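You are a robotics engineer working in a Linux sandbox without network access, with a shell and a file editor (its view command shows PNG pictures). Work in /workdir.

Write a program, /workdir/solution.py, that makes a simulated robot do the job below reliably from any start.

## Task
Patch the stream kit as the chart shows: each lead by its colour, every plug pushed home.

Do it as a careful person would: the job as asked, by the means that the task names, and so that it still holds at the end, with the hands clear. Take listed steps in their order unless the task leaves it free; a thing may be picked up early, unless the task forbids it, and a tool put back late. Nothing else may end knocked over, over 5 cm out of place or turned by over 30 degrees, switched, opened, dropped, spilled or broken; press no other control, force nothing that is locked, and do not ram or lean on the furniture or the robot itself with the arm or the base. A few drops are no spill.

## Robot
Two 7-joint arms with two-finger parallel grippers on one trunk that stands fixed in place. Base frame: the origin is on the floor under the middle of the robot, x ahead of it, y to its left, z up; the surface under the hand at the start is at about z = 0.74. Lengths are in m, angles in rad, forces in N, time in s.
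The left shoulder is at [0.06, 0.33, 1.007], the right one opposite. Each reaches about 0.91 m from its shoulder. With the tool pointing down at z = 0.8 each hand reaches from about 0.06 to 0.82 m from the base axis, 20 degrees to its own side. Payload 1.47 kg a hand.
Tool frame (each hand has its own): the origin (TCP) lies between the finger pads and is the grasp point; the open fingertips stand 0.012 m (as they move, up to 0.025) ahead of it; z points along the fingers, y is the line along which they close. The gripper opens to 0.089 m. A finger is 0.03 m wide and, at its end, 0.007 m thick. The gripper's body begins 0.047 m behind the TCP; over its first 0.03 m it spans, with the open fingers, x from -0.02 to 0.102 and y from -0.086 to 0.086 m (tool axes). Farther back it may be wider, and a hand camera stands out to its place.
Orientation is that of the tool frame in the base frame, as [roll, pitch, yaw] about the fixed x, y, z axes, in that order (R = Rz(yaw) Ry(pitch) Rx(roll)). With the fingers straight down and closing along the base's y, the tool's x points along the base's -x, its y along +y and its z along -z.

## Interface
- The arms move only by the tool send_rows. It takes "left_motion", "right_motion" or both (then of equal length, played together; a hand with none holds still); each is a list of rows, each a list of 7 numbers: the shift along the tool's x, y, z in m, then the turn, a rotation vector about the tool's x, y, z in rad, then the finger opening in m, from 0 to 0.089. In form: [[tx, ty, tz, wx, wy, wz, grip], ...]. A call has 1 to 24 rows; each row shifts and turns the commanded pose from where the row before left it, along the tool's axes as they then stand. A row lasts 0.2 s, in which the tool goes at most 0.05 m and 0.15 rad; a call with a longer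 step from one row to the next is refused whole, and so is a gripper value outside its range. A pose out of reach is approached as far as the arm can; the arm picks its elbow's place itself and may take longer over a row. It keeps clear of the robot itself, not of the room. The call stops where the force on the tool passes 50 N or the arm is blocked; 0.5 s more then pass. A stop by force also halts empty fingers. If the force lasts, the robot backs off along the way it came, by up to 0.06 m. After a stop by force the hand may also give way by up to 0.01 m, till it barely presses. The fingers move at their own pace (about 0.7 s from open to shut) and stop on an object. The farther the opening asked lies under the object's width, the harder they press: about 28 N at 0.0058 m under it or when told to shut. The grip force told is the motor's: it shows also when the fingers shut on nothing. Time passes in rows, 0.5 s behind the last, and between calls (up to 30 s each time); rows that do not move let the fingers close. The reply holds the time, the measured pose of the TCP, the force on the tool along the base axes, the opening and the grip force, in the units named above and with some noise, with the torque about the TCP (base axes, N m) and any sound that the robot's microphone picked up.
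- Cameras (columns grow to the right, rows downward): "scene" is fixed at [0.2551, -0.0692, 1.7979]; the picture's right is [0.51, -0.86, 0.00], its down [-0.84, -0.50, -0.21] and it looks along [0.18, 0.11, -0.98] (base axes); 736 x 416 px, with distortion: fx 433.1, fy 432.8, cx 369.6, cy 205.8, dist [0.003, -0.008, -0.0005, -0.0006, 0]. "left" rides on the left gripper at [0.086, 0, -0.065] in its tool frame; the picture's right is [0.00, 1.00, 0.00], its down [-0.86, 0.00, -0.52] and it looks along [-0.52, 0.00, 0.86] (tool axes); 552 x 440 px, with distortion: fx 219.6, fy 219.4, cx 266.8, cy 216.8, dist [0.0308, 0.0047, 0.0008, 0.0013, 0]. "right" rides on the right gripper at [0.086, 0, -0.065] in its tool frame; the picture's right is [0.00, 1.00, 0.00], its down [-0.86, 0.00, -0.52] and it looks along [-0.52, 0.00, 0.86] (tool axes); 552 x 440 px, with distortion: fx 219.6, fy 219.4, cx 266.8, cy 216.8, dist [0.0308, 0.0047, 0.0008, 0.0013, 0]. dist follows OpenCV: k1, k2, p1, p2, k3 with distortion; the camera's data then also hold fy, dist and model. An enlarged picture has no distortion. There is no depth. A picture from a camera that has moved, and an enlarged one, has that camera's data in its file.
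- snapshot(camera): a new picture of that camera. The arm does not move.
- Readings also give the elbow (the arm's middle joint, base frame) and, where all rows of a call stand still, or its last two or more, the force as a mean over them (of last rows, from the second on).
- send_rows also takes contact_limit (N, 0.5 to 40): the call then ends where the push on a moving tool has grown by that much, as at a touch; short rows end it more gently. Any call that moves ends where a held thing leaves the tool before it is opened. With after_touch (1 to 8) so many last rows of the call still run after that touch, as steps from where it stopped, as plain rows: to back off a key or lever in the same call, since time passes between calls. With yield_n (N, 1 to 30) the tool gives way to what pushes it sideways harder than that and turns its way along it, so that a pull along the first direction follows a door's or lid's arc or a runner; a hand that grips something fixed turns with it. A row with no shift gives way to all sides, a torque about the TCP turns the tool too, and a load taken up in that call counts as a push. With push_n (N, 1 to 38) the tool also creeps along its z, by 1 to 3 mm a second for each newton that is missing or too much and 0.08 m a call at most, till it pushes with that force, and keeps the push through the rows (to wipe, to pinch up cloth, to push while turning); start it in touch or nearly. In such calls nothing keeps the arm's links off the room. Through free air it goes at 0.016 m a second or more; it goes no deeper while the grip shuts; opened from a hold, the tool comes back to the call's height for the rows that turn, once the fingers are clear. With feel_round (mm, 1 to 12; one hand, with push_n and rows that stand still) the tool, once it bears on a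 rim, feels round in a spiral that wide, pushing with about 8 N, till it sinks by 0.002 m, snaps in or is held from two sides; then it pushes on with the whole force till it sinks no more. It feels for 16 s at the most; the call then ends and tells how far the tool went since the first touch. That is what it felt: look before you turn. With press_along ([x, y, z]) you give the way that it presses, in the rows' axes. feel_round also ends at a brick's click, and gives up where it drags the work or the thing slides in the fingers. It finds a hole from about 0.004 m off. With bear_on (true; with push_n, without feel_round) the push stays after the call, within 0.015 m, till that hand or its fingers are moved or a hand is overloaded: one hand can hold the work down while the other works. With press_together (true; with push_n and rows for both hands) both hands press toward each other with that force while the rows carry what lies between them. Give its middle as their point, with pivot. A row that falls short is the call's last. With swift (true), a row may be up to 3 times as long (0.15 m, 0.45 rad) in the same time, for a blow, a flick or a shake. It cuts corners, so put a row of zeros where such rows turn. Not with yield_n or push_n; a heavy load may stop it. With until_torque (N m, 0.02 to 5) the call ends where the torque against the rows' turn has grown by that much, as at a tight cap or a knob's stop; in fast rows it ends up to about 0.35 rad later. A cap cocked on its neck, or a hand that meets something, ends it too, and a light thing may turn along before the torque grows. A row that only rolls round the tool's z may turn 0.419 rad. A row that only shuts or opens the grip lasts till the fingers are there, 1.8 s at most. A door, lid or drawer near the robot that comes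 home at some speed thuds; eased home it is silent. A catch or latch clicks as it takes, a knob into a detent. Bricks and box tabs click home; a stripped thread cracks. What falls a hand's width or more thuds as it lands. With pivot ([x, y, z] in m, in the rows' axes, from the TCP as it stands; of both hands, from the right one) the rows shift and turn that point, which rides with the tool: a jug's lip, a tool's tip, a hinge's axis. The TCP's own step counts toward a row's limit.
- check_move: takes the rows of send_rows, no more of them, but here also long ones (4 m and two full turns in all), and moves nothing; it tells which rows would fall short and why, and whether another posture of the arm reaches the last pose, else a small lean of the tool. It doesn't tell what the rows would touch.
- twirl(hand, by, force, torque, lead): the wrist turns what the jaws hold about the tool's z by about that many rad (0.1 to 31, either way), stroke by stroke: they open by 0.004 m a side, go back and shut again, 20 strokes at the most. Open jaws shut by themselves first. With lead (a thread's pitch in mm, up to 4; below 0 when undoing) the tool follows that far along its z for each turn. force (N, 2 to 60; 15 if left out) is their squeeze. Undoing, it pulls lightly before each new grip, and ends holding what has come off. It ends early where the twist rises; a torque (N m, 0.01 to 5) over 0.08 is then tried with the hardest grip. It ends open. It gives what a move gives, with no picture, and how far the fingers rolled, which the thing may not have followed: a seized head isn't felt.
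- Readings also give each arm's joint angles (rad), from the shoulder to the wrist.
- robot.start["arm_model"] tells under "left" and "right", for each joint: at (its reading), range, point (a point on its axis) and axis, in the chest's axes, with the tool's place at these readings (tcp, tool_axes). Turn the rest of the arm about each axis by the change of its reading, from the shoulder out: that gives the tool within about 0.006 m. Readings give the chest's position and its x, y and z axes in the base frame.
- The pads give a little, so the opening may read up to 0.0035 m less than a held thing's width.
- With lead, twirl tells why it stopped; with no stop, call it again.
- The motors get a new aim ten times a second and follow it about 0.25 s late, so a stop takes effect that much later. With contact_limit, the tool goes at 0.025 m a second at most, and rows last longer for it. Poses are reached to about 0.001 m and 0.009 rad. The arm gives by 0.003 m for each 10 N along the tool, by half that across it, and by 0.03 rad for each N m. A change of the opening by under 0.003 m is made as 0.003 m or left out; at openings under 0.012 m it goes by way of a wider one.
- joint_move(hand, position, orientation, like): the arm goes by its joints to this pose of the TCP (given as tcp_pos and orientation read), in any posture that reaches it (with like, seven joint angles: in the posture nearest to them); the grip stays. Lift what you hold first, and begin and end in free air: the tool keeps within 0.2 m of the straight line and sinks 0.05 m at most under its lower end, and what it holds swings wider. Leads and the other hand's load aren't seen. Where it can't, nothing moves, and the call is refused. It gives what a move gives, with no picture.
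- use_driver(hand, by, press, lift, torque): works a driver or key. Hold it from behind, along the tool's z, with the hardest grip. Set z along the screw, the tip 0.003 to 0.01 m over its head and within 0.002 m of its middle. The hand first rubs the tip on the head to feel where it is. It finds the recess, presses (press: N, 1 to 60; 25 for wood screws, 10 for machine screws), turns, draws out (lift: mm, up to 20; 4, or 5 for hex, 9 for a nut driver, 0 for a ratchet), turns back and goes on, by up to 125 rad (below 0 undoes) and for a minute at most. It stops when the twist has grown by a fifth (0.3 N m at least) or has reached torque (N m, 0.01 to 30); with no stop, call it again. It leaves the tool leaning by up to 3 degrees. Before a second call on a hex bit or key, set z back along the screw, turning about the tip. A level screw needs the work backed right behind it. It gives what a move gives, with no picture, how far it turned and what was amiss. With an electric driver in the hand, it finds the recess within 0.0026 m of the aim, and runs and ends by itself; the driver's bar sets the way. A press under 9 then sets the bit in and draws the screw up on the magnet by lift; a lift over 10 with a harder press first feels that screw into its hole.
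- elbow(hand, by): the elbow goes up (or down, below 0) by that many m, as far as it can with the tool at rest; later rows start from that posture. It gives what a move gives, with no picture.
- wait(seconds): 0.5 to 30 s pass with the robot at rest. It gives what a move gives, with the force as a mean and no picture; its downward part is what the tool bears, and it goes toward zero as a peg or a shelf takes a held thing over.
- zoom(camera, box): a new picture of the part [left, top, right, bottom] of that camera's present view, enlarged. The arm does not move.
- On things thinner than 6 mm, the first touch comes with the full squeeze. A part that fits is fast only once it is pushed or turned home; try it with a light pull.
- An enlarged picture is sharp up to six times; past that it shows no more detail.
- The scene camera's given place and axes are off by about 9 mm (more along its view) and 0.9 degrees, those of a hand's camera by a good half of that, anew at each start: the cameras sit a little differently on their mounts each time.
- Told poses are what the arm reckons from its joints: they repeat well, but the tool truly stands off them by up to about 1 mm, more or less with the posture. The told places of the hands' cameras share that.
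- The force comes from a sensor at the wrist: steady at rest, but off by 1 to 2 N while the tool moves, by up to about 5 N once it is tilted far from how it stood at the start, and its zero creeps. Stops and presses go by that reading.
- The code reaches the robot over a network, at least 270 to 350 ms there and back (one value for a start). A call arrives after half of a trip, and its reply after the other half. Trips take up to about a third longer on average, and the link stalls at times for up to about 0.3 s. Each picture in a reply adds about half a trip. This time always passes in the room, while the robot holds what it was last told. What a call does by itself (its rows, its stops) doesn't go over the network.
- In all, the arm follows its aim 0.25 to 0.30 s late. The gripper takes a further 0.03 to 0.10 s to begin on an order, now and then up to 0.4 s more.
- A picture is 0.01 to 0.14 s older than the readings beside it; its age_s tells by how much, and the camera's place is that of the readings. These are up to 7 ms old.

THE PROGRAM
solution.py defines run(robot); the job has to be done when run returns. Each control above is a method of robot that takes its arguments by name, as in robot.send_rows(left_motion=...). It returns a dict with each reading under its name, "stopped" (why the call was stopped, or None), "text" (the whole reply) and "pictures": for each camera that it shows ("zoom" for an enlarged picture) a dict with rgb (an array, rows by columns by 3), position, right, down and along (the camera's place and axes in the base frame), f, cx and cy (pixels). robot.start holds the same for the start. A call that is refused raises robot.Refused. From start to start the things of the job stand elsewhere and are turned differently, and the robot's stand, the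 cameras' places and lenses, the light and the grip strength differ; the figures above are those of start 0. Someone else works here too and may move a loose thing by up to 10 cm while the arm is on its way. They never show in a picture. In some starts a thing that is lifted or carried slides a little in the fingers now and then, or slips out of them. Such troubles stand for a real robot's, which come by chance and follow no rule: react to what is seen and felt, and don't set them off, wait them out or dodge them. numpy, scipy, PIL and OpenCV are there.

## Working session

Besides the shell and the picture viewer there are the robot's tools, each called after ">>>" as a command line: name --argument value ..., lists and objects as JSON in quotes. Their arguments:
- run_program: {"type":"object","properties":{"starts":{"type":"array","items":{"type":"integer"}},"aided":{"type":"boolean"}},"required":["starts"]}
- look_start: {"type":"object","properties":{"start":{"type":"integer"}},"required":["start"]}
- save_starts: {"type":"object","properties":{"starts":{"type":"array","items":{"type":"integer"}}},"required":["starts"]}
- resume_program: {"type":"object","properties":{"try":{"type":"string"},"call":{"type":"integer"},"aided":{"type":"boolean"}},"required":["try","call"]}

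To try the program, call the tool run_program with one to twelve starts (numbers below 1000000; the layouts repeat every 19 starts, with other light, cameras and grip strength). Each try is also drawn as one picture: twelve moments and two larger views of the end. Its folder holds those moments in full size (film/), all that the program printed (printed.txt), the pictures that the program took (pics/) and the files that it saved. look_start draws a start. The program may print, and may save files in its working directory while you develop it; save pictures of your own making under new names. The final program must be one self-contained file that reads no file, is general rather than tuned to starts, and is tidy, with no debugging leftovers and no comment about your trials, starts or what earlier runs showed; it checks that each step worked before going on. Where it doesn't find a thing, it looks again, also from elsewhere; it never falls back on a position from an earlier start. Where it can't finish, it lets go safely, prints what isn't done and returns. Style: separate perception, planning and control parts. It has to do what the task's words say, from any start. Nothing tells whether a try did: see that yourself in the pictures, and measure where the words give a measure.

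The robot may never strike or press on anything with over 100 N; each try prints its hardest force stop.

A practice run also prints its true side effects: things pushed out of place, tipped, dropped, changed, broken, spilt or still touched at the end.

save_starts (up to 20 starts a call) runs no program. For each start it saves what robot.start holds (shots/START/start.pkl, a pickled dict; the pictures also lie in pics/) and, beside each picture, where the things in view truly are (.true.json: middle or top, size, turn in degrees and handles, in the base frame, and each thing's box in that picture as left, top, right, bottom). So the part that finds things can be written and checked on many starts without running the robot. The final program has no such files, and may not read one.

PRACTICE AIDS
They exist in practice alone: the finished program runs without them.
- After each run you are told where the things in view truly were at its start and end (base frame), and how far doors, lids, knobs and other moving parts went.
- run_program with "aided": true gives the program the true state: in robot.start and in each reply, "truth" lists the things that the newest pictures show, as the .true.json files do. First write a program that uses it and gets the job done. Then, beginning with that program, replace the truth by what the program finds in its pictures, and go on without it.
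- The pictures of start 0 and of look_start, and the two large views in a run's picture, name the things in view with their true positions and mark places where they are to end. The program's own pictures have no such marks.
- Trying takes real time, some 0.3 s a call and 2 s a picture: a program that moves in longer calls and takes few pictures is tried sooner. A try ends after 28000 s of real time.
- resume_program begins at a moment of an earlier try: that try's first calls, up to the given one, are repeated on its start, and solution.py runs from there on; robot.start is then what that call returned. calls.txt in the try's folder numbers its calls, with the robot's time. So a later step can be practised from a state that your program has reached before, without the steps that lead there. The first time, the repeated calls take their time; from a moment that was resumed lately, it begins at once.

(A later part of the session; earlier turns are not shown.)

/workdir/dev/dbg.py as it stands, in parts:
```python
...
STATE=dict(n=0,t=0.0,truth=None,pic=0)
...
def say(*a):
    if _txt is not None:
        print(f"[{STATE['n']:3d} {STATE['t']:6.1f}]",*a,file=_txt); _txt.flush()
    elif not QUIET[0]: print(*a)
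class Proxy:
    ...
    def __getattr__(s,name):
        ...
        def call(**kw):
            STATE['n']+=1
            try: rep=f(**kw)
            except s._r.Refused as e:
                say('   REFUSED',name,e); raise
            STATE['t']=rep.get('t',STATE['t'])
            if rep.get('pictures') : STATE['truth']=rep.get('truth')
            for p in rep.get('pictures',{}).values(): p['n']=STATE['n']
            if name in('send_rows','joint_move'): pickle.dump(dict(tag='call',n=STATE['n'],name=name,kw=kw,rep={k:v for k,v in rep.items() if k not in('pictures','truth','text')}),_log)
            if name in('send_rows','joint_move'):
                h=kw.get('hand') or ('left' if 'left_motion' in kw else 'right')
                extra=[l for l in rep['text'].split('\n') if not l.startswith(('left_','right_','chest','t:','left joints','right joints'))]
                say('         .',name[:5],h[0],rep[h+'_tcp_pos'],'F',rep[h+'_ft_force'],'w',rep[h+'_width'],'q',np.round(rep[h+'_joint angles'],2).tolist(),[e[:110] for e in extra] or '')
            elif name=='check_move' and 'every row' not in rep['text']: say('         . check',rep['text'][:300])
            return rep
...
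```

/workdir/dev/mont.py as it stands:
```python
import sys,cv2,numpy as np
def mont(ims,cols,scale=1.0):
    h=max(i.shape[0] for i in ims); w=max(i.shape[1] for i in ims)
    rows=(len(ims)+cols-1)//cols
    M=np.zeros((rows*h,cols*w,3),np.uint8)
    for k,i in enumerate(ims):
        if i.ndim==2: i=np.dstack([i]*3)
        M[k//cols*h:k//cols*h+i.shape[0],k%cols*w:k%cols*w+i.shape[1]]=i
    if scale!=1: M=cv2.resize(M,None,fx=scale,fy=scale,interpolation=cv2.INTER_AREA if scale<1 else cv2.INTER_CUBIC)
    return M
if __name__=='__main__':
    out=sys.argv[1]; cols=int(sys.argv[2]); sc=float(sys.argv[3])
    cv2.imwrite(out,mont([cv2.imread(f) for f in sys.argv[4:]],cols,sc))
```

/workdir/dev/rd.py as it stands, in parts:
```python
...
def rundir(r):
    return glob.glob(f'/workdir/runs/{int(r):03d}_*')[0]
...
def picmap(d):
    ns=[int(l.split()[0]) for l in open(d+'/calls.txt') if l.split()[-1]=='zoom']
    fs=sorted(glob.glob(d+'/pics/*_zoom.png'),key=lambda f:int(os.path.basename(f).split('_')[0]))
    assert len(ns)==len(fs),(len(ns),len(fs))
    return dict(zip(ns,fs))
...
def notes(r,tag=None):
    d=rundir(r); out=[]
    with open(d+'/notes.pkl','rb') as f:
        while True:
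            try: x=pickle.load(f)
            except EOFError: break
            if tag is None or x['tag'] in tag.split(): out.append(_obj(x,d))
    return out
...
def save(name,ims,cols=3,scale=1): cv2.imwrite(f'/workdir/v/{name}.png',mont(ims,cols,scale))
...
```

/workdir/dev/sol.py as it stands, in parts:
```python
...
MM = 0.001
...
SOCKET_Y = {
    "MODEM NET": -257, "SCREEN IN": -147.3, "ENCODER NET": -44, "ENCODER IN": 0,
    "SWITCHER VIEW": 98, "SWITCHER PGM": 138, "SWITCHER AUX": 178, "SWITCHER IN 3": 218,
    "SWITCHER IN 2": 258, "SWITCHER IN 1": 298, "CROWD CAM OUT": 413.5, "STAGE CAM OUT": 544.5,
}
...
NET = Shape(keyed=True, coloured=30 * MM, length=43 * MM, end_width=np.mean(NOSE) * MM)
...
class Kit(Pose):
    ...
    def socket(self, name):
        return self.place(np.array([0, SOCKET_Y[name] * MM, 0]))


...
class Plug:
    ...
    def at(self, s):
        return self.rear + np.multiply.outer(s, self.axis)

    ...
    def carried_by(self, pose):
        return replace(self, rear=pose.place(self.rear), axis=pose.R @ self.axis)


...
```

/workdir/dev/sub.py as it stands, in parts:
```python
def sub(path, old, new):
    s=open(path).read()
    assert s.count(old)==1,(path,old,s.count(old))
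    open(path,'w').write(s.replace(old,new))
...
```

```bash
cd /workdir; cat dev/rd.py; cat dev/held.py; cat dev/plan.py; cat dev/sub.py
```

```text
import pickle,sys,glob,cv2,numpy as np,os
sys.path.insert(0,'/workdir/dev')
import sol
from sol import *
from mont import mont
def rundir(r):
    return glob.glob(f'/workdir/runs/{int(r):03d}_*')[0]
import functools
@functools.lru_cache(None)
def picmap(d):
    ns=[int(l.split()[0]) for l in open(d+'/calls.txt') if l.split()[-1]=='zoom']
    fs=sorted(glob.glob(d+'/pics/*_zoom.png'),key=lambda f:int(os.path.basename(f).split('_')[0]))
    assert len(ns)==len(fs),(len(ns),len(fs))
    return dict(zip(ns,fs))
def _obj(x,d):
    if isinstance(x,list): return [_obj(i,d) for i in x]
    if isinstance(x,dict):
        c=x.get('_'); f={k:_obj(v,d) for k,v in x.items() if k!='_'}
        if c=='View':
            v=View.__new__(View); v.__dict__.update(f); v._insides={}; v.path=picmap(d)[x['n']]; return v
        if c=='Survey':
            s=Survey.__new__(Survey); s.__dict__.update(f); return s
        if c and hasattr(sol,c):
            o=getattr(sol,c).__new__(getattr(sol,c)); o.__dict__.update(f); return o
        return f
    return x
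def _ga(self,name):
    if name=='rgb':
        self.rgb=np.ascontiguousarray(cv2.imread(self.path)[:,:,::-1]); return self.rgb
View.__getattr__=_ga
def notes(r,tag=None):
    d=rundir(r); out=[]
    with open(d+'/notes.pkl','rb') as f:
        while True:
            try: x=pickle.load(f)
            except EOFError: break
            if tag is None or x['tag'] in tag.split(): out.append(_obj(x,d))
    return out
def bgr(v,text='',gain=1):
    im=np.ascontiguousarray(v.rgb[:,:,::-1]).copy()
    if gain!=1: im=(255*(im/255.)**(1/gain)).astype(np.uint8)
    cv2.putText(im,f'{v.n} {text}',(5,18),0,0.6,(255,255,255),2); cv2.putText(im,f'{v.n} {text}',(5,18),0,0.6,(0,0,0),1)
    return im
def save(name,ims,cols=3,scale=1): cv2.imwrite(f'/workdir/v/{name}.png',mont(ims,cols,scale))
def draw_plug(im,v,p,col=(255,255,255)):
    a,b,c=v.project(np.array([p.rear,p.at(0.03),p.tip]))[0]
    cv2.line(im,tuple(a.astype(int)),tuple(c.astype(int)),col,1); cv2.circle(im,tuple(a.astype(int)),3,col,1); cv2.circle(im,tuple(b.astype(int)),2,(0,0,0),1)
import sys,time; sys.path.insert(0,'/workdir/dev')
from rd import *
import dbg; dbg.QUIET[0]=False
ims=[]
np.set_printoptions(precision=1,suppress=True,linewidth=200,floatmode='fixed',sign=' ')
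show=[int(a) for a in sys.argv[2:]]
E=[]
for r in sys.argv[1].split(','):
  for x in notes(r,'held'):
    if x['stage'] not in ('lifted','carried','hover') and x['view'].n not in show: continue
    if show and x['view'].n not in show: continue
    v=x['view']; held=x['held']; hand=x['hand']
    m,wide=measure_held(v,hand,held)
    sc=(held.shape.length-0.01)/2
    ts=[t for t in x['truth'] or [] if t['name']==held.colour+' plug']
    if not ts: continue
    t=min(ts,key=lambda t:np.linalg.norm(hand.local(np.array(t['centre']))-held.at(sc)))
    c=hand.local(np.array(t['centre']))
    def err(p):
        d=p.at(sc)-c; n=np.cross(p.axis,[0,1,0]); w=hand.R@p.axis
        tilt=np.degrees(np.arccos(abs(w[2])))
        return np.array([d@p.axis/MM,d[1]/MM,d@n/MM,tilt-t['tilt']])
    print(r,v.n,f"{x['stage']:8s}{m.colour:7s}",'%.2f'%m.score,int(wide),'ang %2.0f'%np.degrees(np.arcsin(held.axis[0])),'tilt %2d'%t['tilt'],'prior',err(held),'fit',err(m))
    E.append(np.r_[err(held),err(m)])
    if v.n not in show: continue
    im=bgr(v,x['tag'],1.5); k=3
    big=cv2.resize(im,None,fx=k,fy=k,interpolation=cv2.INTER_CUBIC)
    ac=unit(np.array([0,1,0])-m.axis[1]*m.axis); fr=np.array([m.axis,ac,np.cross(ac,m.axis)])
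    uv=v.project(x['hand'].place(m.rear+np.concatenate(held_edges(m.shape,NOSE[int(wide)]))@fr))[0]
    for p in uv: cv2.circle(big,tuple(((p+0.5)*k-0.5).round().astype(int)),1,(0,0,255),-1)
    c=int(uv[:,0].mean()*k)
    ims.append(big[:,c-160:c+160])
E=np.array(E); print('median',np.median(E,0),'\nstd   ',E.std(0))
if ims: save('a',ims,6,1)
import sys,time; sys.path.insert(0,'/workdir/dev')
from rd import *
np.set_printoptions(precision=3,suppress=True,linewidth=200)
r=sys.argv[1]
st=notes(r,'start')[0]['start']
chest=Pose(np.array(st['chest position']),np.array(st['chest axes']).T)
chains={s:Chain(st['arm_model'][s],chest) for s in('right','left')}
post={s:np.array(st[s+'_joint angles']) for s in chains}
ims=[]
for arg in sys.argv[2:]:
    n,name=arg.split(':'); name=[k for k in SOCKET_Y if k.endswith(name)][0]
    x=[x for x in notes(r,'survey') if x['n']==int(n)][0]
    filled=x.get('seated') or x.get('filled') or set()
    t=time.time(); sv=Survey(x['survey'].views,x['kit'],filled); t1=time.time()
    colour=[c for c in PATCH_CHART if name in PATCH_CHART[c]][0]
    plugs=[p for p in sv.plugs if p.colour==colour]
    print(n,name,[(p.colour,p.middle,round(azimuth_of(p.axis)/DEG),round(np.arcsin(p.axis[2])/DEG),round(p.score,2)) for p in plugs])
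    plans=choose_plans(sv,plugs,name,filled,[],chains,post)
    print('  times',round(t1-t,1),round(time.time()-t1,1),len(plans))
    for p in plans[:4]:
        print('  ',p.side,round(p.cost,2),round(p.grasp.cost,2),'spot',p.grasp.spot,'slack',p.grasp.slack,'open',round(p.grasp.opening,3),'R',p.grasp.shut.R[:,2],None if p.place is None else (p.place.middle,round(azimuth_of(p.place.axis)/DEG)),p.posture)
    for v in sv.views[:2]:
        im=bgr(v)
        for p in sv.plugs: draw_plug(im,v,p)
        for p in plugs:
            for q in v.project(sv.cord_behind(p,0.008))[0]: cv2.circle(im,tuple(q.astype(int)),1,(0,0,0),-1)
        if plans:
            g=plans[0].grasp; b=hand_boxes(g.opening)[0]
            for sgn in (1,-1):
                c=np.array([(b[0],sgn*b[2],b[5]),(b[1],sgn*b[2],b[5]),(b[1],sgn*b[3],b[5]),(b[0],sgn*b[3],b[5])])
                cv2.polylines(im,[v.project(g.entry.place(c))[0].astype(np.int32)],True,(255,0,255),1)
            if plans[0].place is not None: draw_plug(im,v,plans[0].place,(0,0,255))
        ims.append(im)
save('a',ims,4,0.87)
def sub(path, old, new):
    s=open(path).read()
    assert s.count(old)==1,(path,old,s.count(old))
    open(path,'w').write(s.replace(old,new))
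def between(path, first, last, new):
    """replace from `first` up to (not including) `last`"""
    s=open(path).read()
    assert s.count(first)==1,(first,s.count(first))
    i=s.index(first); j=s.index(last,i+1) if last else len(s)
    open(path,'w').write(s[:i]+new+s[j:])
A,S,H,P,C=[f'/workdir/src/{n}.py' for n in ('1_head','2_see','3_hold','4_plan','5_ctrl')]
```

```bash
cd /workdir; python3 - <<'E'
import re
s=open('dev/rd.py').read()
s=s.replace("""    return glob.glob(f'/workdir/runs/{int(r):03d}_*')[0]""","""    r=str(r)
    if '.' in r:
        a,b=r.split('.'); return f'/workdir/runs/{int(a):03d}_start{b}'
    return glob.glob(f'/workdir/runs/{int(r):03d}_*')[0]""")
open('dev/rd.py','w').write(s)
E
cat > dev/purple.py <<'E'
import sys; sys.path.insert(0,'/workdir/dev')
from rd import *
np.set_printoptions(precision=1,suppress=True,linewidth=200,floatmode='fixed',sign=' ')
for r in sys.argv[1:]:
  for x in notes(r,'held'):
    held=x['held']; hand=x['hand']
    if held.colour!='purple': continue
    ts=[t for t in x['truth'] or [] if t['name']=='purple plug']
    if not ts: print(r,x['view'].n,'no truth'); continue
    w=held.carried_by(hand)
    t=min(ts,key=lambda t:np.linalg.norm(np.array(t['centre'])-w.at(0.0165)))
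    name=min(['MODEM NET','ENCODER NET'],key=lambda n:np.linalg.norm(x['kit'].socket(n)-w.tip))
    print(r,x['view'].n,'tip-sock',(w.tip-x['kit'].socket(name))/MM,'true-guess centre',(np.array(t['centre'])-w.at(0.0165))/MM,{k:v for k,v in t.items() if k not in('name','box','boxes')})
E
python3 dev/purple.py 22.1 22.2 22.3 22.4 | cut -c1-260
```

```text
Traceback (most recent call last):
  File "/workdir/dev/purple.py", line 5, in <module>
    for x in notes(r,'held'):
             ~~~~~^^^^^^^^^^
  File "/workdir/dev/rd.py", line 41, in notes
    if tag is None or x['tag'] in tag.split(): out.append(_obj(x,d))
                                                          ~~~~^^^^^
  File "/workdir/dev/rd.py", line 21, in _obj
    c=x.get('_'); f={k:_obj(v,d) for k,v in x.items() if k!='_'}
                       ~~~~^^^^^
  File "/workdir/dev/rd.py", line 23, in _obj
    v=View.__new__(View); v.__dict__.update(f); v._insides={}; v.path=picmap(d)[x['n']]; return v
                                                                      ~~~~~~~~~^^^^^^^^
KeyError: 419
```

```bash
cd /workdir; sed -n '383,388p;415,421p' runs/022_start1/calls.txt; grep -n REFUSED runs/022_start1/dbg.txt | head -3; ls runs/022_start1/pics | head -5; ls runs/022_start1/pics | wc -l
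```

```text
383 874.6 s send_rows
384 878.2 s send_rows
385 880.6 s joint_move
386 880.9 s zoom
387 883.7 s joint_move
388 885.1 s joint_move
415 928.6 s send_rows
416 929.9 s send_rows
417 933.4 s send_rows
418 933.7 s zoom
419 934.7 s check_move
420 946.4 s send_rows
421 946.7 s zoom
511:[385  878.2]    REFUSED joint_move it found no way there; nothing moved
000_left.json
000_left.png
000_right.json
000_right.png
000_scene.json
738
```

```bash
cd /workdir; python3 - <<'E'
import sys; sys.path.insert(0,'dev')
from sub import *
sub('dev/dbg.py',"say('   REFUSED',name,e); raise","say('   refused',name,e); STATE['n']-=1; raise")
sub('dev/rd.py',"    assert len(ns)==len(fs),(len(ns),len(fs))\n","""    assert len(ns)==len(fs),(len(ns),len(fs))
    for k in [int(l[1:].split()[0]) for l in open(d+'/dbg.txt') if 'REFUSED' in l]: ns=[n+(n>=k) for n in ns]
""")
E
python3 dev/purple.py 22.1 22.2 22.3 22.4 | cut -c1-260
```

```text
22.1 54 tip-sock [-155.4  -20.8   22.9] true-guess centre [ 0.1  1.6 -0.6] {'centre': [0.459, -0.218, 0.808], 'size': [0.015, 0.015, 0.053], 'yaw': 78.0, 'tilt': 91, 'foot_top_z': [0.8, 0.815]}
22.1 77 tip-sock [-206.5  -13.3   22.9] true-guess centre [-0.4  0.7 -1.0] {'centre': [0.414, -0.21, 0.807], 'size': [0.015, 0.015, 0.053], 'yaw': 22.0, 'tilt': 90, 'foot_top_z': [0.8, 0.815]}
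22.1 120 tip-sock [-230.1  -89.4   23.3] true-guess centre [ 0.4  0.5 -0.5] {'centre': [0.392, -0.286, 0.808], 'size': [0.015, 0.015, 0.053], 'yaw': 5.0, 'tilt': 90, 'foot_top_z': [0.8, 0.816]}
22.1 143 tip-sock [-235.2  -85.6   22.4] true-guess centre [-0.3  0.9 -0.6] {'centre': [0.386, -0.282, 0.807], 'size': [0.015, 0.015, 0.053], 'yaw': 135.0, 'tilt': 90, 'foot_top_z': [0.8, 0.815]}
22.1 166 tip-sock [-239.9  -81.0   22.8] true-guess centre [-1.3  0.9 -0.1] {'centre': [0.381, -0.277, 0.808], 'size': [0.015, 0.015, 0.053], 'yaw': 11.0, 'tilt': 90, 'foot_top_z': [0.8, 0.815]}
22.1 189 tip-sock [-152.6  -21.5   21.8] true-guess centre [ 0.3  0.3 -1.0] {'centre': [0.46, -0.22, 0.807], 'size': [0.015, 0.015, 0.053], 'yaw': -55.0, 'tilt': 90, 'foot_top_z': [0.799, 0.815]}
22.1 193 tip-sock [-25.1   0.4  29.9] true-guess centre [-0.2 -2.0 -0.9] {'centre': [0.587, -0.387, 0.841], 'size': [0.015, 0.015, 0.053], 'yaw': 90.0, 'tilt': 3, 'foot_top_z': [0.814, 0.868]}
22.1 196 tip-sock [-0.8 -0.1 10.1] true-guess centre [-0.5 -1.7 -0.1] {'centre': [0.611, -0.387, 0.822], 'size': [0.015, 0.015, 0.053], 'yaw': 90.0, 'tilt': 3, 'foot_top_z': [0.795, 0.849]}
22.1 200 tip-sock [-0.4 -0.6 -0.8] true-guess centre [-0.2 -0.8 -0.2] {'centre': [0.612, -0.387, 0.811], 'size': [0.015, 0.015, 0.053], 'yaw': 91.0, 'tilt': 2, 'foot_top_z': [0.785, 0.838]}
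22.1 205 tip-sock [-0.2  0.1 -2.9] true-guess centre [-0.1  1.3 -1.1] {'centre': [0.612, -0.384, 0.808], 'size': [0.015, 0.015, 0.053], 'yaw': 91.0, 'tilt': 3, 'foot_top_z': [0.781, 0.835]}
22.1 210 tip-sock [-1.1 -6.3 -3.2] true-guess centre [-0.6  6.9 -0.8] {'centre': [0.61, -0.385, 0.808], 'size': [0.015, 0.015, 0.053], 'yaw': 90.0, 'tilt': 3, 'foot_top_z': [0.781, 0.835]}
22.1 215 tip-sock [-0.0  4.2 -1.1] true-guess centre [-0.7  5.3 -4.9] {'centre': [0.612, -0.376, 0.806], 'size': [0.015, 0.015, 0.053], 'yaw': 90.0, 'tilt': 24, 'foot_top_z': [0.779, 0.834]}
22.1 278 tip-sock [-175.0   76.4   23.5] true-guess centre [ 0.1 -0.2 -2.4] {'centre': [0.461, -0.297, 0.807], 'size': [0.015, 0.015, 0.053], 'yaw': 41.0, 'tilt': 88, 'foot_top_z': [0.799, 0.816]}
22.1 282 tip-sock [-23.9  -0.4  31.0] true-guess centre [-0.4 -1.3 -0.1] {'centre': [0.588, -0.174, 0.843], 'size': [0.015, 0.015, 0.053], 'yaw': -90.0, 'tilt': 1, 'foot_top_z': [0.816, 0.869]}
22.1 285 tip-sock [ 0.2  0.1  9.3] true-guess centre [-0.5 -1.8 -0.4] {'centre': [0.612, -0.174, 0.821], 'size': [0.015, 0.015, 0.053], 'yaw': -90.0, 'tilt': 1, 'foot_top_z': [0.794, 0.848]}
22.1 289 tip-sock [-0.6 -0.0 -0.7] true-guess centre [ 0.2 -1.7 -0.3] {'centre': [0.612, -0.174, 0.811], 'size': [0.015, 0.015, 0.053], 'yaw': -90.0, 'tilt': 1, 'foot_top_z': [0.785, 0.838]}
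22.1 294 tip-sock [-0.1  0.6  0.0] true-guess centre [ 0.6 -4.4 -1.0] {'centre': [0.613, -0.176, 0.811], 'size': [0.015, 0.015, 0.053], 'yaw': -90.0, 'tilt': 1, 'foot_top_z': [0.785, 0.838]}
22.1 299 tip-sock [-1.1  5.8 -4.0] true-guess centre [ 1.0 -3.5 -0.0] {'centre': [0.612, -0.17, 0.808], 'size': [0.015, 0.015, 0.053], 'yaw': -91.0, 'tilt': 5, 'foot_top_z': [0.781, 0.835]}
22.1 304 tip-sock [-2.3  5.1 -7.3] true-guess centre [ 1.7 -4.2  0.3] {'centre': [0.612, -0.171, 0.805], 'size': [0.015, 0.015, 0.053], 'yaw': -88.0, 'tilt': 2, 'foot_top_z': [0.778, 0.832]}
22.2 53 tip-sock [-179.1   24.0   22.3] true-guess centre [-0.4  0.2 -2.2] {'centre': [0.281, -0.223, 0.807], 'size': [0.015, 0.015, 0.053], 'yaw': 18.0, 'tilt': 90, 'foot_top_z': [0.8, 0.815]}
22.2 57 tip-sock [-24.6   0.4  30.3] true-guess centre [-1.0  2.3 -2.4] {'centre': [0.437, -0.431, 0.841], 'size': [0.015, 0.015, 0.053], 'yaw': 90.0, 'tilt': 1, 'foot_top_z': [0.814, 0.867]}
22.2 60 tip-sock [  0.6   0.0  10.3] true-guess centre [-1.1  3.0 -2.4] {'centre': [0.462, -0.431, 0.821], 'size': [0.015, 0.015, 0.053], 'yaw': 90.0, 'tilt': 1, 'foot_top_z': [0.794, 0.847]}
22.2 64 tip-sock [-0.4 -0.1 -0.9] true-guess centre [-0.2  2.2 -0.2] {'centre': [0.462, -0.432, 0.812], 'size': [0.015, 0.015, 0.053], 'yaw': 90.0, 'tilt': 0, 'foot_top_z': [0.785, 0.838]}
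22.2 69 tip-sock [-0.2 -0.3 -0.0] true-guess centre [-0.4  4.3 -1.0] {'centre': [0.462, -0.43, 0.812], 'size': [0.015, 0.015, 0.053], 'yaw': 90.0, 'tilt': 0, 'foot_top_z': [0.785, 0.838]}
22.2 74 tip-sock [ 0.1 -5.9 -3.6] true-guess centre [ 0.1  4.9 -1.4] {'centre': [0.463, -0.435, 0.808], 'size': [0.015, 0.015, 0.053], 'yaw': 88.0, 'tilt': 1, 'foot_top_z': [0.781, 0.835]}
22.2 79 tip-sock [-0.4 -1.6 -1.4] true-guess centre [-0.2  7.9 -4.6] {'centre': [0.462, -0.428, 0.807], 'size': [0.015, 0.015, 0.053], 'yaw': 91.0, 'tilt': 17, 'foot_top_z': [0.78, 0.835]}
22.2 102 tip-sock [-233.2   -2.2   22.3] true-guess centre [ 0.1 -1.4 -1.9] {'centre': [0.244, -0.247, 0.807], 'size': [0.015, 0.015, 0.053], 'yaw': 8.0, 'tilt': 90, 'foot_top_z': [0.8, 0.815]}
22.2 124 tip-sock [-232.3   -2.3   22.2] true-guess centre [ 0.1  0.2 -1.7] {'centre': [0.244, -0.246, 0.807], 'size': [0.015, 0.015, 0.053], 'yaw': -133.0, 'tilt': 90, 'foot_top_z': [0.8, 0.815]}
22.2 165 tip-sock [-158.8   42.6   21.8] true-guess centre [-0.4  0.7 -1.6] {'centre': [0.302, -0.204, 0.807], 'size': [0.015, 0.015, 0.053], 'yaw': 30.0, 'tilt': 90, 'foot_top_z': [0.799, 0.815]}
22.2 169 tip-sock [-23.8   0.5  29.7] true-guess centre [-0.7  2.4 -0.7] {'centre': [0.438, -0.431, 0.842], 'size': [0.015, 0.015, 0.053], 'yaw': 91.0, 'tilt': 1, 'foot_top_z': [0.816, 0.869]}
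22.2 172 tip-sock [-0.7 -0.4 10.7] true-guess centre [-0.9  2.2 -0.8] {'centre': [0.461, -0.432, 0.823], 'size': [0.015, 0.015, 0.053], 'yaw': 91.0, 'tilt': 1, 'foot_top_z': [0.796, 0.85]}
22.2 176 tip-sock [ 0.8 -0.6 -0.5] true-guess centre [-0.4  2.5 -0.5] {'centre': [0.463, -0.432, 0.812], 'size': [0.015, 0.015, 0.053], 'yaw': 91.0, 'tilt': 1, 'foot_top_z': [0.785, 0.838]}
22.2 181 tip-sock [ 0.3 -2.0 -4.7] true-guess centre [-0.7  1.8  0.6] {'centre': [0.462, -0.434, 0.809], 'size': [0.015, 0.015, 0.053], 'yaw': 91.0, 'tilt': 1, 'foot_top_z': [0.782, 0.835]}
22.2 186 tip-sock [-0.5 -7.4 -3.3] true-guess centre [-0.6  6.7 -1.7] {'centre': [0.461, -0.435, 0.808], 'size': [0.015, 0.015, 0.053], 'yaw': 91.0, 'tilt': 1, 'foot_top_z': [0.782, 0.835]}
22.2 191 tip-sock [ 0.4 -6.1 -1.8] true-guess centre [-0.4  7.1 -3.3] {'centre': [0.463, -0.433, 0.808], 'size': [0.015, 0.015, 0.053], 'yaw': 88.0, 'tilt': 4, 'foot_top_z': [0.781, 0.835]}
22.3 60 tip-sock [-195.6  -30.6   22.4] true-guess centre [-0.8  1.6 -0.5] {'centre': [0.38, -0.123, 0.807], 'size': [0.015, 0.015, 0.053], 'yaw': 29.0, 'tilt': 90, 'foot_top_z': [0.8, 0.815]}
22.3 83 tip-sock [-245.1  -47.0   22.6] true-guess centre [-0.6  0.7 -0.5] {'centre': [0.336, -0.136, 0.807], 'size': [0.015, 0.015, 0.053], 'yaw': 122.0, 'tilt': 90, 'foot_top_z': [0.799, 0.815]}
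22.3 106 tip-sock [-206.4   -8.2   22.8] true-guess centre [-0.2 -0.6 -0.3] {'centre': [0.371, -0.102, 0.807], 'size': [0.015, 0.015, 0.053], 'yaw': -100.0, 'tilt': 90, 'foot_top_z': [0.799, 0.815]}
22.3 129 tip-sock [-205.1   -9.4   23.0] true-guess centre [-1.1  1.1 -0.0] {'centre': [0.372, -0.101, 0.808], 'size': [0.015, 0.015, 0.053], 'yaw': -10.0, 'tilt': 90, 'foot_top_z': [0.8, 0.815]}
22.3 152 tip-sock [-243.1  -44.0   22.7] true-guess centre [-0.0  0.2 -1.1] {'centre': [0.337, -0.135, 0.807], 'size': [0.015, 0.015, 0.053], 'yaw': 113.0, 'tilt': 90, 'foot_top_z': [0.799, 0.814]}
22.3 253 tip-sock [-188.5    1.5   21.2] true-guess centre [-0.2  1.2 -0.1] {'centre': [0.382, -0.094, 0.806], 'size': [0.015, 0.015, 0.053], 'yaw': 153.0, 'tilt': 90, 'foot_top_z': [0.799, 0.814]}
22.3 256 tip-sock [-24.8   1.2  30.8] true-guess centre [-0.5  0.3  0.5] {'centre': [0.537, -0.07, 0.843], 'size': [0.015, 0.015, 0.053], 'yaw': -90.0, 'tilt': 0, 'foot_top_z': [0.816, 0.869]}
22.3 259 tip-sock [-0.5  0.1 10.1] true-guess centre [-1.0  0.4  0.1] {'centre': [0.561, -0.071, 0.822], 'size': [0.015, 0.015, 0.053], 'yaw': -90.0, 'tilt': 1, 'foot_top_z': [0.795, 0.848]}
22.3 263 tip-sock [ 0.3 -0.8 -4.7] true-guess centre [-0.7  0.2  0.9] {'centre': [0.562, -0.072, 0.808], 'size': [0.015, 0.015, 0.053], 'yaw': -90.0, 'tilt': 0, 'foot_top_z': [0.781, 0.834]}
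22.3 268 tip-sock [ 0.6 -0.6  0.3] true-guess centre [-0.8 -5.0 -0.1] {'centre': [0.562, -0.077, 0.812], 'size': [0.015, 0.015, 0.053], 'yaw': -90.0, 'tilt': 0, 'foot_top_z': [0.785, 0.838]}
22.3 273 tip-sock [ 0.4  4.9 -7.1] true-guess centre [-0.6 -2.3  1.3] {'centre': [0.562, -0.068, 0.806], 'size': [0.015, 0.015, 0.053], 'yaw': -90.0, 'tilt': 9, 'foot_top_z': [0.778, 0.833]}
22.3 822 tip-sock [-272.7  -19.9   22.8] true-guess centre [-0.5  0.2  0.2] {'centre': [0.313, -0.103, 0.808], 'size': [0.015, 0.015, 0.053], 'yaw': 46.0, 'tilt': 90, 'foot_top_z': [0.8, 0.815]}
22.3 889 tip-sock [-265.9  -12.7   23.2] true-guess centre [ 0.5 -0.7 -0.6] {'centre': [0.32, -0.098, 0.807], 'size': [0.015, 0.015, 0.053], 'yaw': -177.0, 'tilt': 90, 'foot_top_z': [0.8, 0.815]}
22.3 932 tip-sock [-233.9    9.7   24.2] true-guess centre [ 0.3 -0.1 -0.2] {'centre': [0.346, -0.082, 0.808], 'size': [0.015, 0.015, 0.053], 'yaw': -72.0, 'tilt': 90, 'foot_top_z': [0.8, 0.815]}
22.3 955 tip-sock [-234.3    8.8   22.7] true-guess centre [ 0.3  0.5 -0.4] {'centre': [0.346, -0.082, 0.807], 'size': [0.015, 0.015, 0.053], 'yaw': 84.0, 'tilt': 90, 'foot_top_z': [0.799, 0.814]}
22.4 53 tip-sock [-174.2    5.7   21.1] true-guess centre [ 0.6 -0.0  1.7] {'centre': [0.28, -0.242, 0.807], 'size': [0.015, 0.015, 0.053], 'yaw': 32.0, 'tilt': 90, 'foot_top_z': [0.799, 0.815]}
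22.4 75 tip-sock [-226.4   21.4   23.2] true-guess centre [ 0.4 -0.4  1.6] {'centre': [0.235, -0.228, 0.807], 'size': [0.015, 0.015, 0.053], 'yaw': -7.0, 'tilt': 90, 'foot_top_z': [0.8, 0.815]}
22.4 79 tip-sock [-25.0   0.6  30.8] true-guess centre [ 0.6 -0.3  3.0] {'centre': [0.437, -0.435, 0.843], 'size': [0.015, 0.015, 0.053], 'yaw': 90.0, 'tilt': 1, 'foot_top_z': [0.816, 0.869]}
22.4 82 tip-sock [  0.1   0.6  10.4] true-guess centre [ 0.4 -0.1  2.4] {'centre': [0.462, -0.435, 0.822], 'size': [0.015, 0.015, 0.053], 'yaw': 90.0, 'tilt': 0, 'foot_top_z': [0.796, 0.849]}
22.4 86 tip-sock [-0.2  0.0 -7.1] true-guess centre [ 0.7  0.7  2.9] {'centre': [0.462, -0.435, 0.805], 'size': [0.015, 0.015, 0.053], 'yaw': 90.0, 'tilt': 0, 'foot_top_z': [0.778, 0.831]}
22.4 149 tip-sock [-140.5  -12.5   22.5] true-guess centre [ 0.0 -0.1  2.6] {'centre': [0.327, -0.261, 0.808], 'size': [0.015, 0.015, 0.053], 'yaw': -167.0, 'tilt': 90, 'foot_top_z': [0.8, 0.815]}
22.4 153 tip-sock [-25.5  -0.4  29.6] true-guess centre [-1.5  0.9  2.2] {'centre': [0.435, -0.222, 0.841], 'size': [0.015, 0.015, 0.053], 'yaw': -91.0, 'tilt': 1, 'foot_top_z': [0.814, 0.868]}
22.4 156 tip-sock [-0.6  0.0 10.1] true-guess centre [-1.4  0.5  1.7] {'centre': [0.46, -0.222, 0.821], 'size': [0.015, 0.015, 0.053], 'yaw': -90.0, 'tilt': 1, 'foot_top_z': [0.795, 0.848]}
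22.4 160 tip-sock [ 1.2  0.0 -2.7] true-guess centre [-1.1  0.4  1.5] {'centre': [0.462, -0.222, 0.808], 'size': [0.015, 0.015, 0.053], 'yaw': -90.0, 'tilt': 0, 'foot_top_z': [0.782, 0.835]}
22.4 165 tip-sock [ 1.0 -0.1  1.9] true-guess centre [ 4.3  1.5 -0.2] {'centre': [0.467, -0.221, 0.811], 'size': [0.015, 0.015, 0.053], 'yaw': -91.0, 'tilt': 0, 'foot_top_z': [0.785, 0.838]}
22.4 170 tip-sock [ 3.3 -0.6 -5.5] true-guess centre [-1.7  0.6  1.3] {'centre': [0.463, -0.222, 0.805], 'size': [0.015, 0.015, 0.053], 'yaw': -91.0, 'tilt': 3, 'foot_top_z': [0.778, 0.832]}
```

```bash
cd /workdir; cat > dev/wrench.py <<'E'
import sys; sys.path.insert(0,'/workdir/dev')
from rd import *
np.set_printoptions(precision=1,suppress=True,linewidth=200,floatmode='fixed',sign=' ')
for r in sys.argv[1:]:
  N=notes(r,'call held')
  calls=[x for x in N if x['tag']=='call']
  for i,c in enumerate(calls):
    kw=c['kw']
    if kw.get('push_n')==6 and 'feel_round' not in kw:
        side='left' if 'left_motion' in kw else 'right'
        g=lambda x,k:np.array(x['rep'][side+'_'+k])
        h=[x for x in N if x['tag']=='held' and x['n']==c['n']+1][0]
        w=h['held'].carried_by(h['hand'])
        ts=[t for t in h['truth'] or [] if t['name']==w.colour+' plug']
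        t=min(ts,key=lambda t:np.linalg.norm(np.array(t['centre'])-w.at(0.02)))
        name=min(SOCKET_Y,key=lambda n:np.linalg.norm(h['kit'].socket(n)-w.tip)); s=h['kit'].socket(name)
        out=[]
        for rest,cur in ((calls[i-2],c),(calls[i-2],calls[i-1])):
            F=g(cur,'ft_force')-g(rest,'ft_force'); M=g(cur,'moment')-g(rest,'moment'); p=g(cur,'tcp_pos')
            rz=s[2]-p[2]
            rx=(rz*F[0]-M[1])/F[2]; ry=(M[0]+rz*F[1])/F[2]
            out.append((F,M*1000,(p+[rx,ry,rz]-s)[:2]/MM))
        print(r,c['n'],w.colour,'F',out[0][0],'M',out[0][1],'contact',out[0][2],'true centre',(np.array(t['centre'])-s)/MM,'tilt',t['tilt'],'| probe F',out[1][0],out[1][1])
E
python3 dev/wrench.py 22.1 22.2 22.3 22.4 21 | cut -c1-260; grep -n 'moment' runs/022_start1/printed.txt | head -2
```

```text
22.1 199 purple F [-2.1  0.0  6.2] M [ 110.0  140.0   70.0] contact [-7.1 -9.8] true centre [-0.3 -1.7 25.5] tilt 2 | probe F [ 0.5  0.0  0.6] [ 10.0  30.0  20.0]
22.1 204 purple F [-3.4  0.4  6.0] M [ 100.0   80.0   40.0] contact [ 10.6 -10.1] true centre [-0.3  1.3 22.5] tilt 3 | probe F [-1.8  0.3  0.4] [-40.0  90.0  50.0]
22.1 288 purple F [-1.5 -0.4  6.3] M [-150.0   50.0  -20.0] contact [ 2.9  1.3] true centre [-0.4 -1.7 25.5] tilt 1 | probe F [ 0.0 -0.2  0.6] [ 20.0 -10.0  10.0]
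22.1 293 purple F [-1.5 -0.5  5.8] M [-210.0   80.0  -60.0] contact [ -1.8 -12.7] true centre [ 0.6 -3.7 25.5] tilt 1 | probe F [ 0.7 -0.2  0.6] [-30.0  20.0 -30.0]
22.2 63 purple F [-1.0 -0.5  4.7] M [ 50.0  20.0  20.0] contact [ 6.6 -3.6] true centre [-0.5  1.9 25.4] tilt 0 | probe F [-0.2  0.2  0.4] [-20.0 -10.0   0.0]
22.2 68 purple F [-1.0 -0.6  4.6] M [ 80.0  30.0  20.0] contact [ 5.0  5.8] true centre [-0.5  3.9 25.4] tilt 0 | probe F [-0.1  0.0  0.3] [ 20.0  20.0   0.0]
22.2 175 purple F [-1.1  0.5  5.1] M [ 200.0   50.0   40.0] contact [  2.6  14.1] true centre [  0.5   1.9  25.4] tilt 1 | probe F [ 0.1 -0.1  0.4] [ 40.0  20.0  10.0]
22.2 180 purple F [-0.8 -1.2  4.5] M [ 60.0  80.0  30.0] contact [-8.6  2.5] true centre [-0.5 -0.1 22.4] tilt 1 | probe F [ 0.2 -0.4  0.4] [-40.0  20.0   0.0]
22.2 455 yellow F [-1.7 -0.5  4.9] M [-150.0   40.0  -10.0] contact [10.0 -3.4] true centre [-1.1  1.9 33.4] tilt 3 | probe F [-0.6  0.3  0.7] [  0.0 -20.0  20.0]
22.2 460 yellow F [-1.7 -0.5  5.7] M [-120.0   60.0  -10.0] contact [ 2.4  1.7] true centre [-1.1 -1.1 21.4] tilt 1 | probe F [ 0.0  0.1  0.2] [ 10.0  10.0   0.0]
22.2 549 green F [-1.4 -1.2  6.7] M [-140.0   70.0  -20.0] contact [-0.2 12.2] true centre [-1.4  2.9 33.4] tilt 3 | probe F [ 0.0 -0.3  1.1] [ 10.0 -10.0   0.0]
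22.2 554 green F [-1.6  0.3  4.9] M [-90.0  70.0 -20.0] contact [-1.5 -1.9] true centre [-1.4 -2.1 21.4] tilt 1 | probe F [-0.1 -0.1 -0.1] [-10.0 -10.0  10.0]
22.2 740 blue F [-1.3  0.0  7.0] M [-130.0  230.0  -60.0] contact [-23.7   3.0] true centre [ 0.3 -1.3 31.5] tilt 1 | probe F [-0.9  0.3  1.7] [-20.0  90.0   0.0]
22.2 745 blue F [-1.4  0.4  5.2] M [-190.0   70.0  -10.0] contact [  1.7 -24.8] true centre [ 1.3 -6.3 34.5] tilt 1 | probe F [ 0.2  0.0  0.5] [ 20.0   0.0  20.0]
22.2 811 red F [-2.3 -0.2  5.6] M [-100.0   60.0  -10.0] contact [ 12.6   4.2] true centre [  0.2   0.7  34.5] tilt 4 | probe F [-0.3  0.7  1.0] [-10.0 -10.0  20.0]
22.3 262 purple F [-1.9 -1.2  5.3] M [-170.0  110.0  -60.0] contact [-5.3  2.4] true centre [-0.4 -0.5 22.7] tilt 0 | probe F [ 0.1 -0.3 -0.1] [ 20.0  50.0 -40.0]
22.3 267 purple F [-1.1 -0.5  5.5] M [-210.0   50.0  -30.0] contact [  0.4 -14.7] true centre [-0.4 -5.5 26.7] tilt 0 | probe F [-0.2  0.1  0.5] [-30.0   0.0   0.0]
22.3 527 yellow F [-2.1  0.6  6.0] M [-30.0 120.0 -30.0] contact [-0.3 10.7] true centre [-0.5 -0.7 34.9] tilt 6 | probe F [ 0.2 -0.2  0.5] [-20.0   0.0   0.0]
22.3 532 yellow F [-1.7  0.4  5.9] M [  0.0 130.0 -50.0] contact [-5.9 15.6] true centre [ 0.5 -2.7 34.9] tilt 5 | probe F [-0.1 -0.3  0.7] [ 50.0  10.0   0.0]
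22.4 85 purple F [-3.1  0.2  6.3] M [ 180.0   70.0   30.0] contact [ 8.1  7.8] true centre [  0.6   0.5  22.3] tilt 0 | probe F [ 0.1 -0.6 -2.5] [-40.0 -40.0 -20.0]
22.4 159 purple F [-1.0 -1.2  5.6] M [-40.0  70.0 -10.0] contact [-22.7   1.5] true centre [  0.1   0.5  25.3] tilt 0 | probe F [ 0.7 -0.4  1.0] [-10.0  90.0   0.0]
22.4 164 purple F [-2.0  0.1  7.3] M [-50.0   0.0 -10.0] contact [ 0.1 -7.7] true centre [  5.1   1.5  28.3] tilt 0 | probe F [-0.3 -0.1  0.9] [-20.0  20.0   0.0]
22.4 299 yellow F [-0.9 -1.5  5.1] M [-190.0  100.0  -30.0] contact [-11.2   1.9] true centre [-1.4  2.5 37.3] tilt 2 | probe F [ 0.2 -0.3  0.5] [-30.0  40.0 -20.0]
22.4 519 red F [-0.5 -1.0  0.4] M [-40.0 -20.0  30.0] contact [ 117.0   61.2] true centre [-0.6 -0.0 28.3] tilt 1 | probe F [-0.5  0.4  0.2] [-20.0 -40.0  50.0]
```

```bash
cd /workdir; cat > dev/show.py <<'E'
import sys; sys.path.insert(0,'/workdir/dev')
from rd import *
r=sys.argv[1]; pm=picmap(rundir(r)); ims=[]
gain=float(os.environ.get('G',1.3))
for n in sys.argv[2:]:
    n=int(n); k=max(i for i in pm if i<=n)
    im=cv2.imread(pm[k]); im=(255*(im/255.)**(1/gain)).astype(np.uint8)
    cv2.putText(im,f'{r} {k}',(5,18),0,0.6,(255,255,255),2); cv2.putText(im,f'{r} {k}',(5,18),0,0.6,(0,0,0),1)
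    ims.append(im)
save(os.environ.get('O','a'),ims,int(os.environ.get('C',3)),float(os.environ.get('S',0.9)))
E
python3 dev/show.py 22.2 154 196 206 210 224 229; O=b python3 dev/show.py 22.1 606 608 612 617 620 626; grep -n '' runs/022_start2/dbg.txt | sed -n '/\[191 /,/\[216 /p' | grep '  \. ' | cut -c1-230 | head -30
```

```text
293:[192  437.3]          . send_ r [0.4643, -0.4544, 0.8384] F [0.8, 0.2, -0.2] w 0.0148 q [0.26, 0.3, -0.79, 2.16, 0.67, 1.15, 0.68] 
294:[193  450.0]          . send_ r [0.3308, -0.2679, 0.843] F [1.3, 0.0, 0.6] w 0.0151 q [0.75, -0.74, -1.36, 2.96, 0.4, 0.65, -1.65] 
295:[194  453.2]          . send_ r [0.3006, -0.2262, 0.8295] F [1.3, -0.3, 0.5] w 0.0151 q [0.94, -0.83, -1.55, 2.99, 0.21, 0.65, -2.09] 
296:[195  456.7]          . send_ r [0.3015, -0.225, 0.77] F [1.2, -0.1, 0.8] w 0.0151 q [1.27, -0.86, -1.94, 2.93, 0.19, 0.46, -2.25] 
297:[197  458.6]          . send_ r [0.3013, -0.2249, 0.7701] F [1.3, -0.1, 1.3] w 0.0272 q [1.28, -0.86, -1.94, 2.93, 0.19, 0.47, -2.25] 
298:[198  466.9]          . send_ r [0.3002, -0.2257, 0.9496] F [1.2, -0.2, 0.7] w 0.0268 q [0.58, -1.07, -1.03, 2.95, 0.24, 0.99, -1.71] 
301:[199  468.8]          . joint r [0.3036, -0.279, 1.0285] F [0.6, 0.0, 0.0] w 0.0268 q [0.5, -0.9, -0.32, 2.55, -0.07, 1.4, -1.27] 
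302:[201  470.8]          . joint r [0.347, -0.2488, 1.0083] F [0.1, 0.8, 0.2] w 0.0268 q [0.43, -0.61, -0.1, 2.46, -0.1, 1.31, -1.19] 
305:[205  473.9]          . joint r [0.3456, -0.391, 0.9583] F [1.1, 0.1, 0.4] w 0.0268 q [0.2, -0.53, -0.68, 2.51, 0.18, 1.28, -2.02] 
308:[207  480.8]          . joint r [0.3104, -0.2094, 0.9311] F [-0.5, 0.7, 0.6] w 0.0268 q [0.3, -0.23, 0.16, 2.36, 0.0, 1.45, -0.07] 
309:[209  487.1]          . send_ r [0.3098, -0.2091, 0.807] F [-0.6, 0.4, 0.7] w 0.0328 q [0.3, 0.02, 0.17, 2.52, -0.03, 1.06, -0.03] 
311:[211  489.5]          . send_ r [0.3147, -0.2074, 0.788] F [-0.5, 0.3, 0.5] w 0.0328 q [0.3, 0.08, 0.17, 2.51, -0.04, 1.0, -0.01] 
312:[212  491.2]          . send_ r [0.3149, -0.2073, 0.7713] F [-0.6, 0.5, 0.6] w 0.0328 q [0.29, 0.14, 0.16, 2.51, -0.04, 0.96, -0.02] 
313:[213  492.5]          . send_ r [0.315, -0.2081, 0.7716] F [-0.4, 0.6, 0.9] w 0.0193 q [0.29, 0.13, 0.16, 2.52, -0.05, 0.95, -0.0] 
314:[214  493.8]          . send_ r [0.315, -0.2081, 0.7716] F [-0.5, 0.5, 0.8] w 0.0193 q [0.29, 0.13, 0.16, 2.52, -0.05, 0.95, -0.0] 
315:[215  495.2]          . send_ r [0.3149, -0.2083, 0.7704] F [-0.5, 0.6, 0.7] w 0.0328 q [0.29, 0.13, 0.16, 2.52, -0.05, 0.94, 0.0] 
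316:[216  503.5]          . send_ r [0.3143, -0.208, 0.9511] F [-0.6, 0.5, 0.7] w 0.0328 q [0.29, -0.24, 0.16, 2.31, 0.01, 1.52, -0.06] 
```

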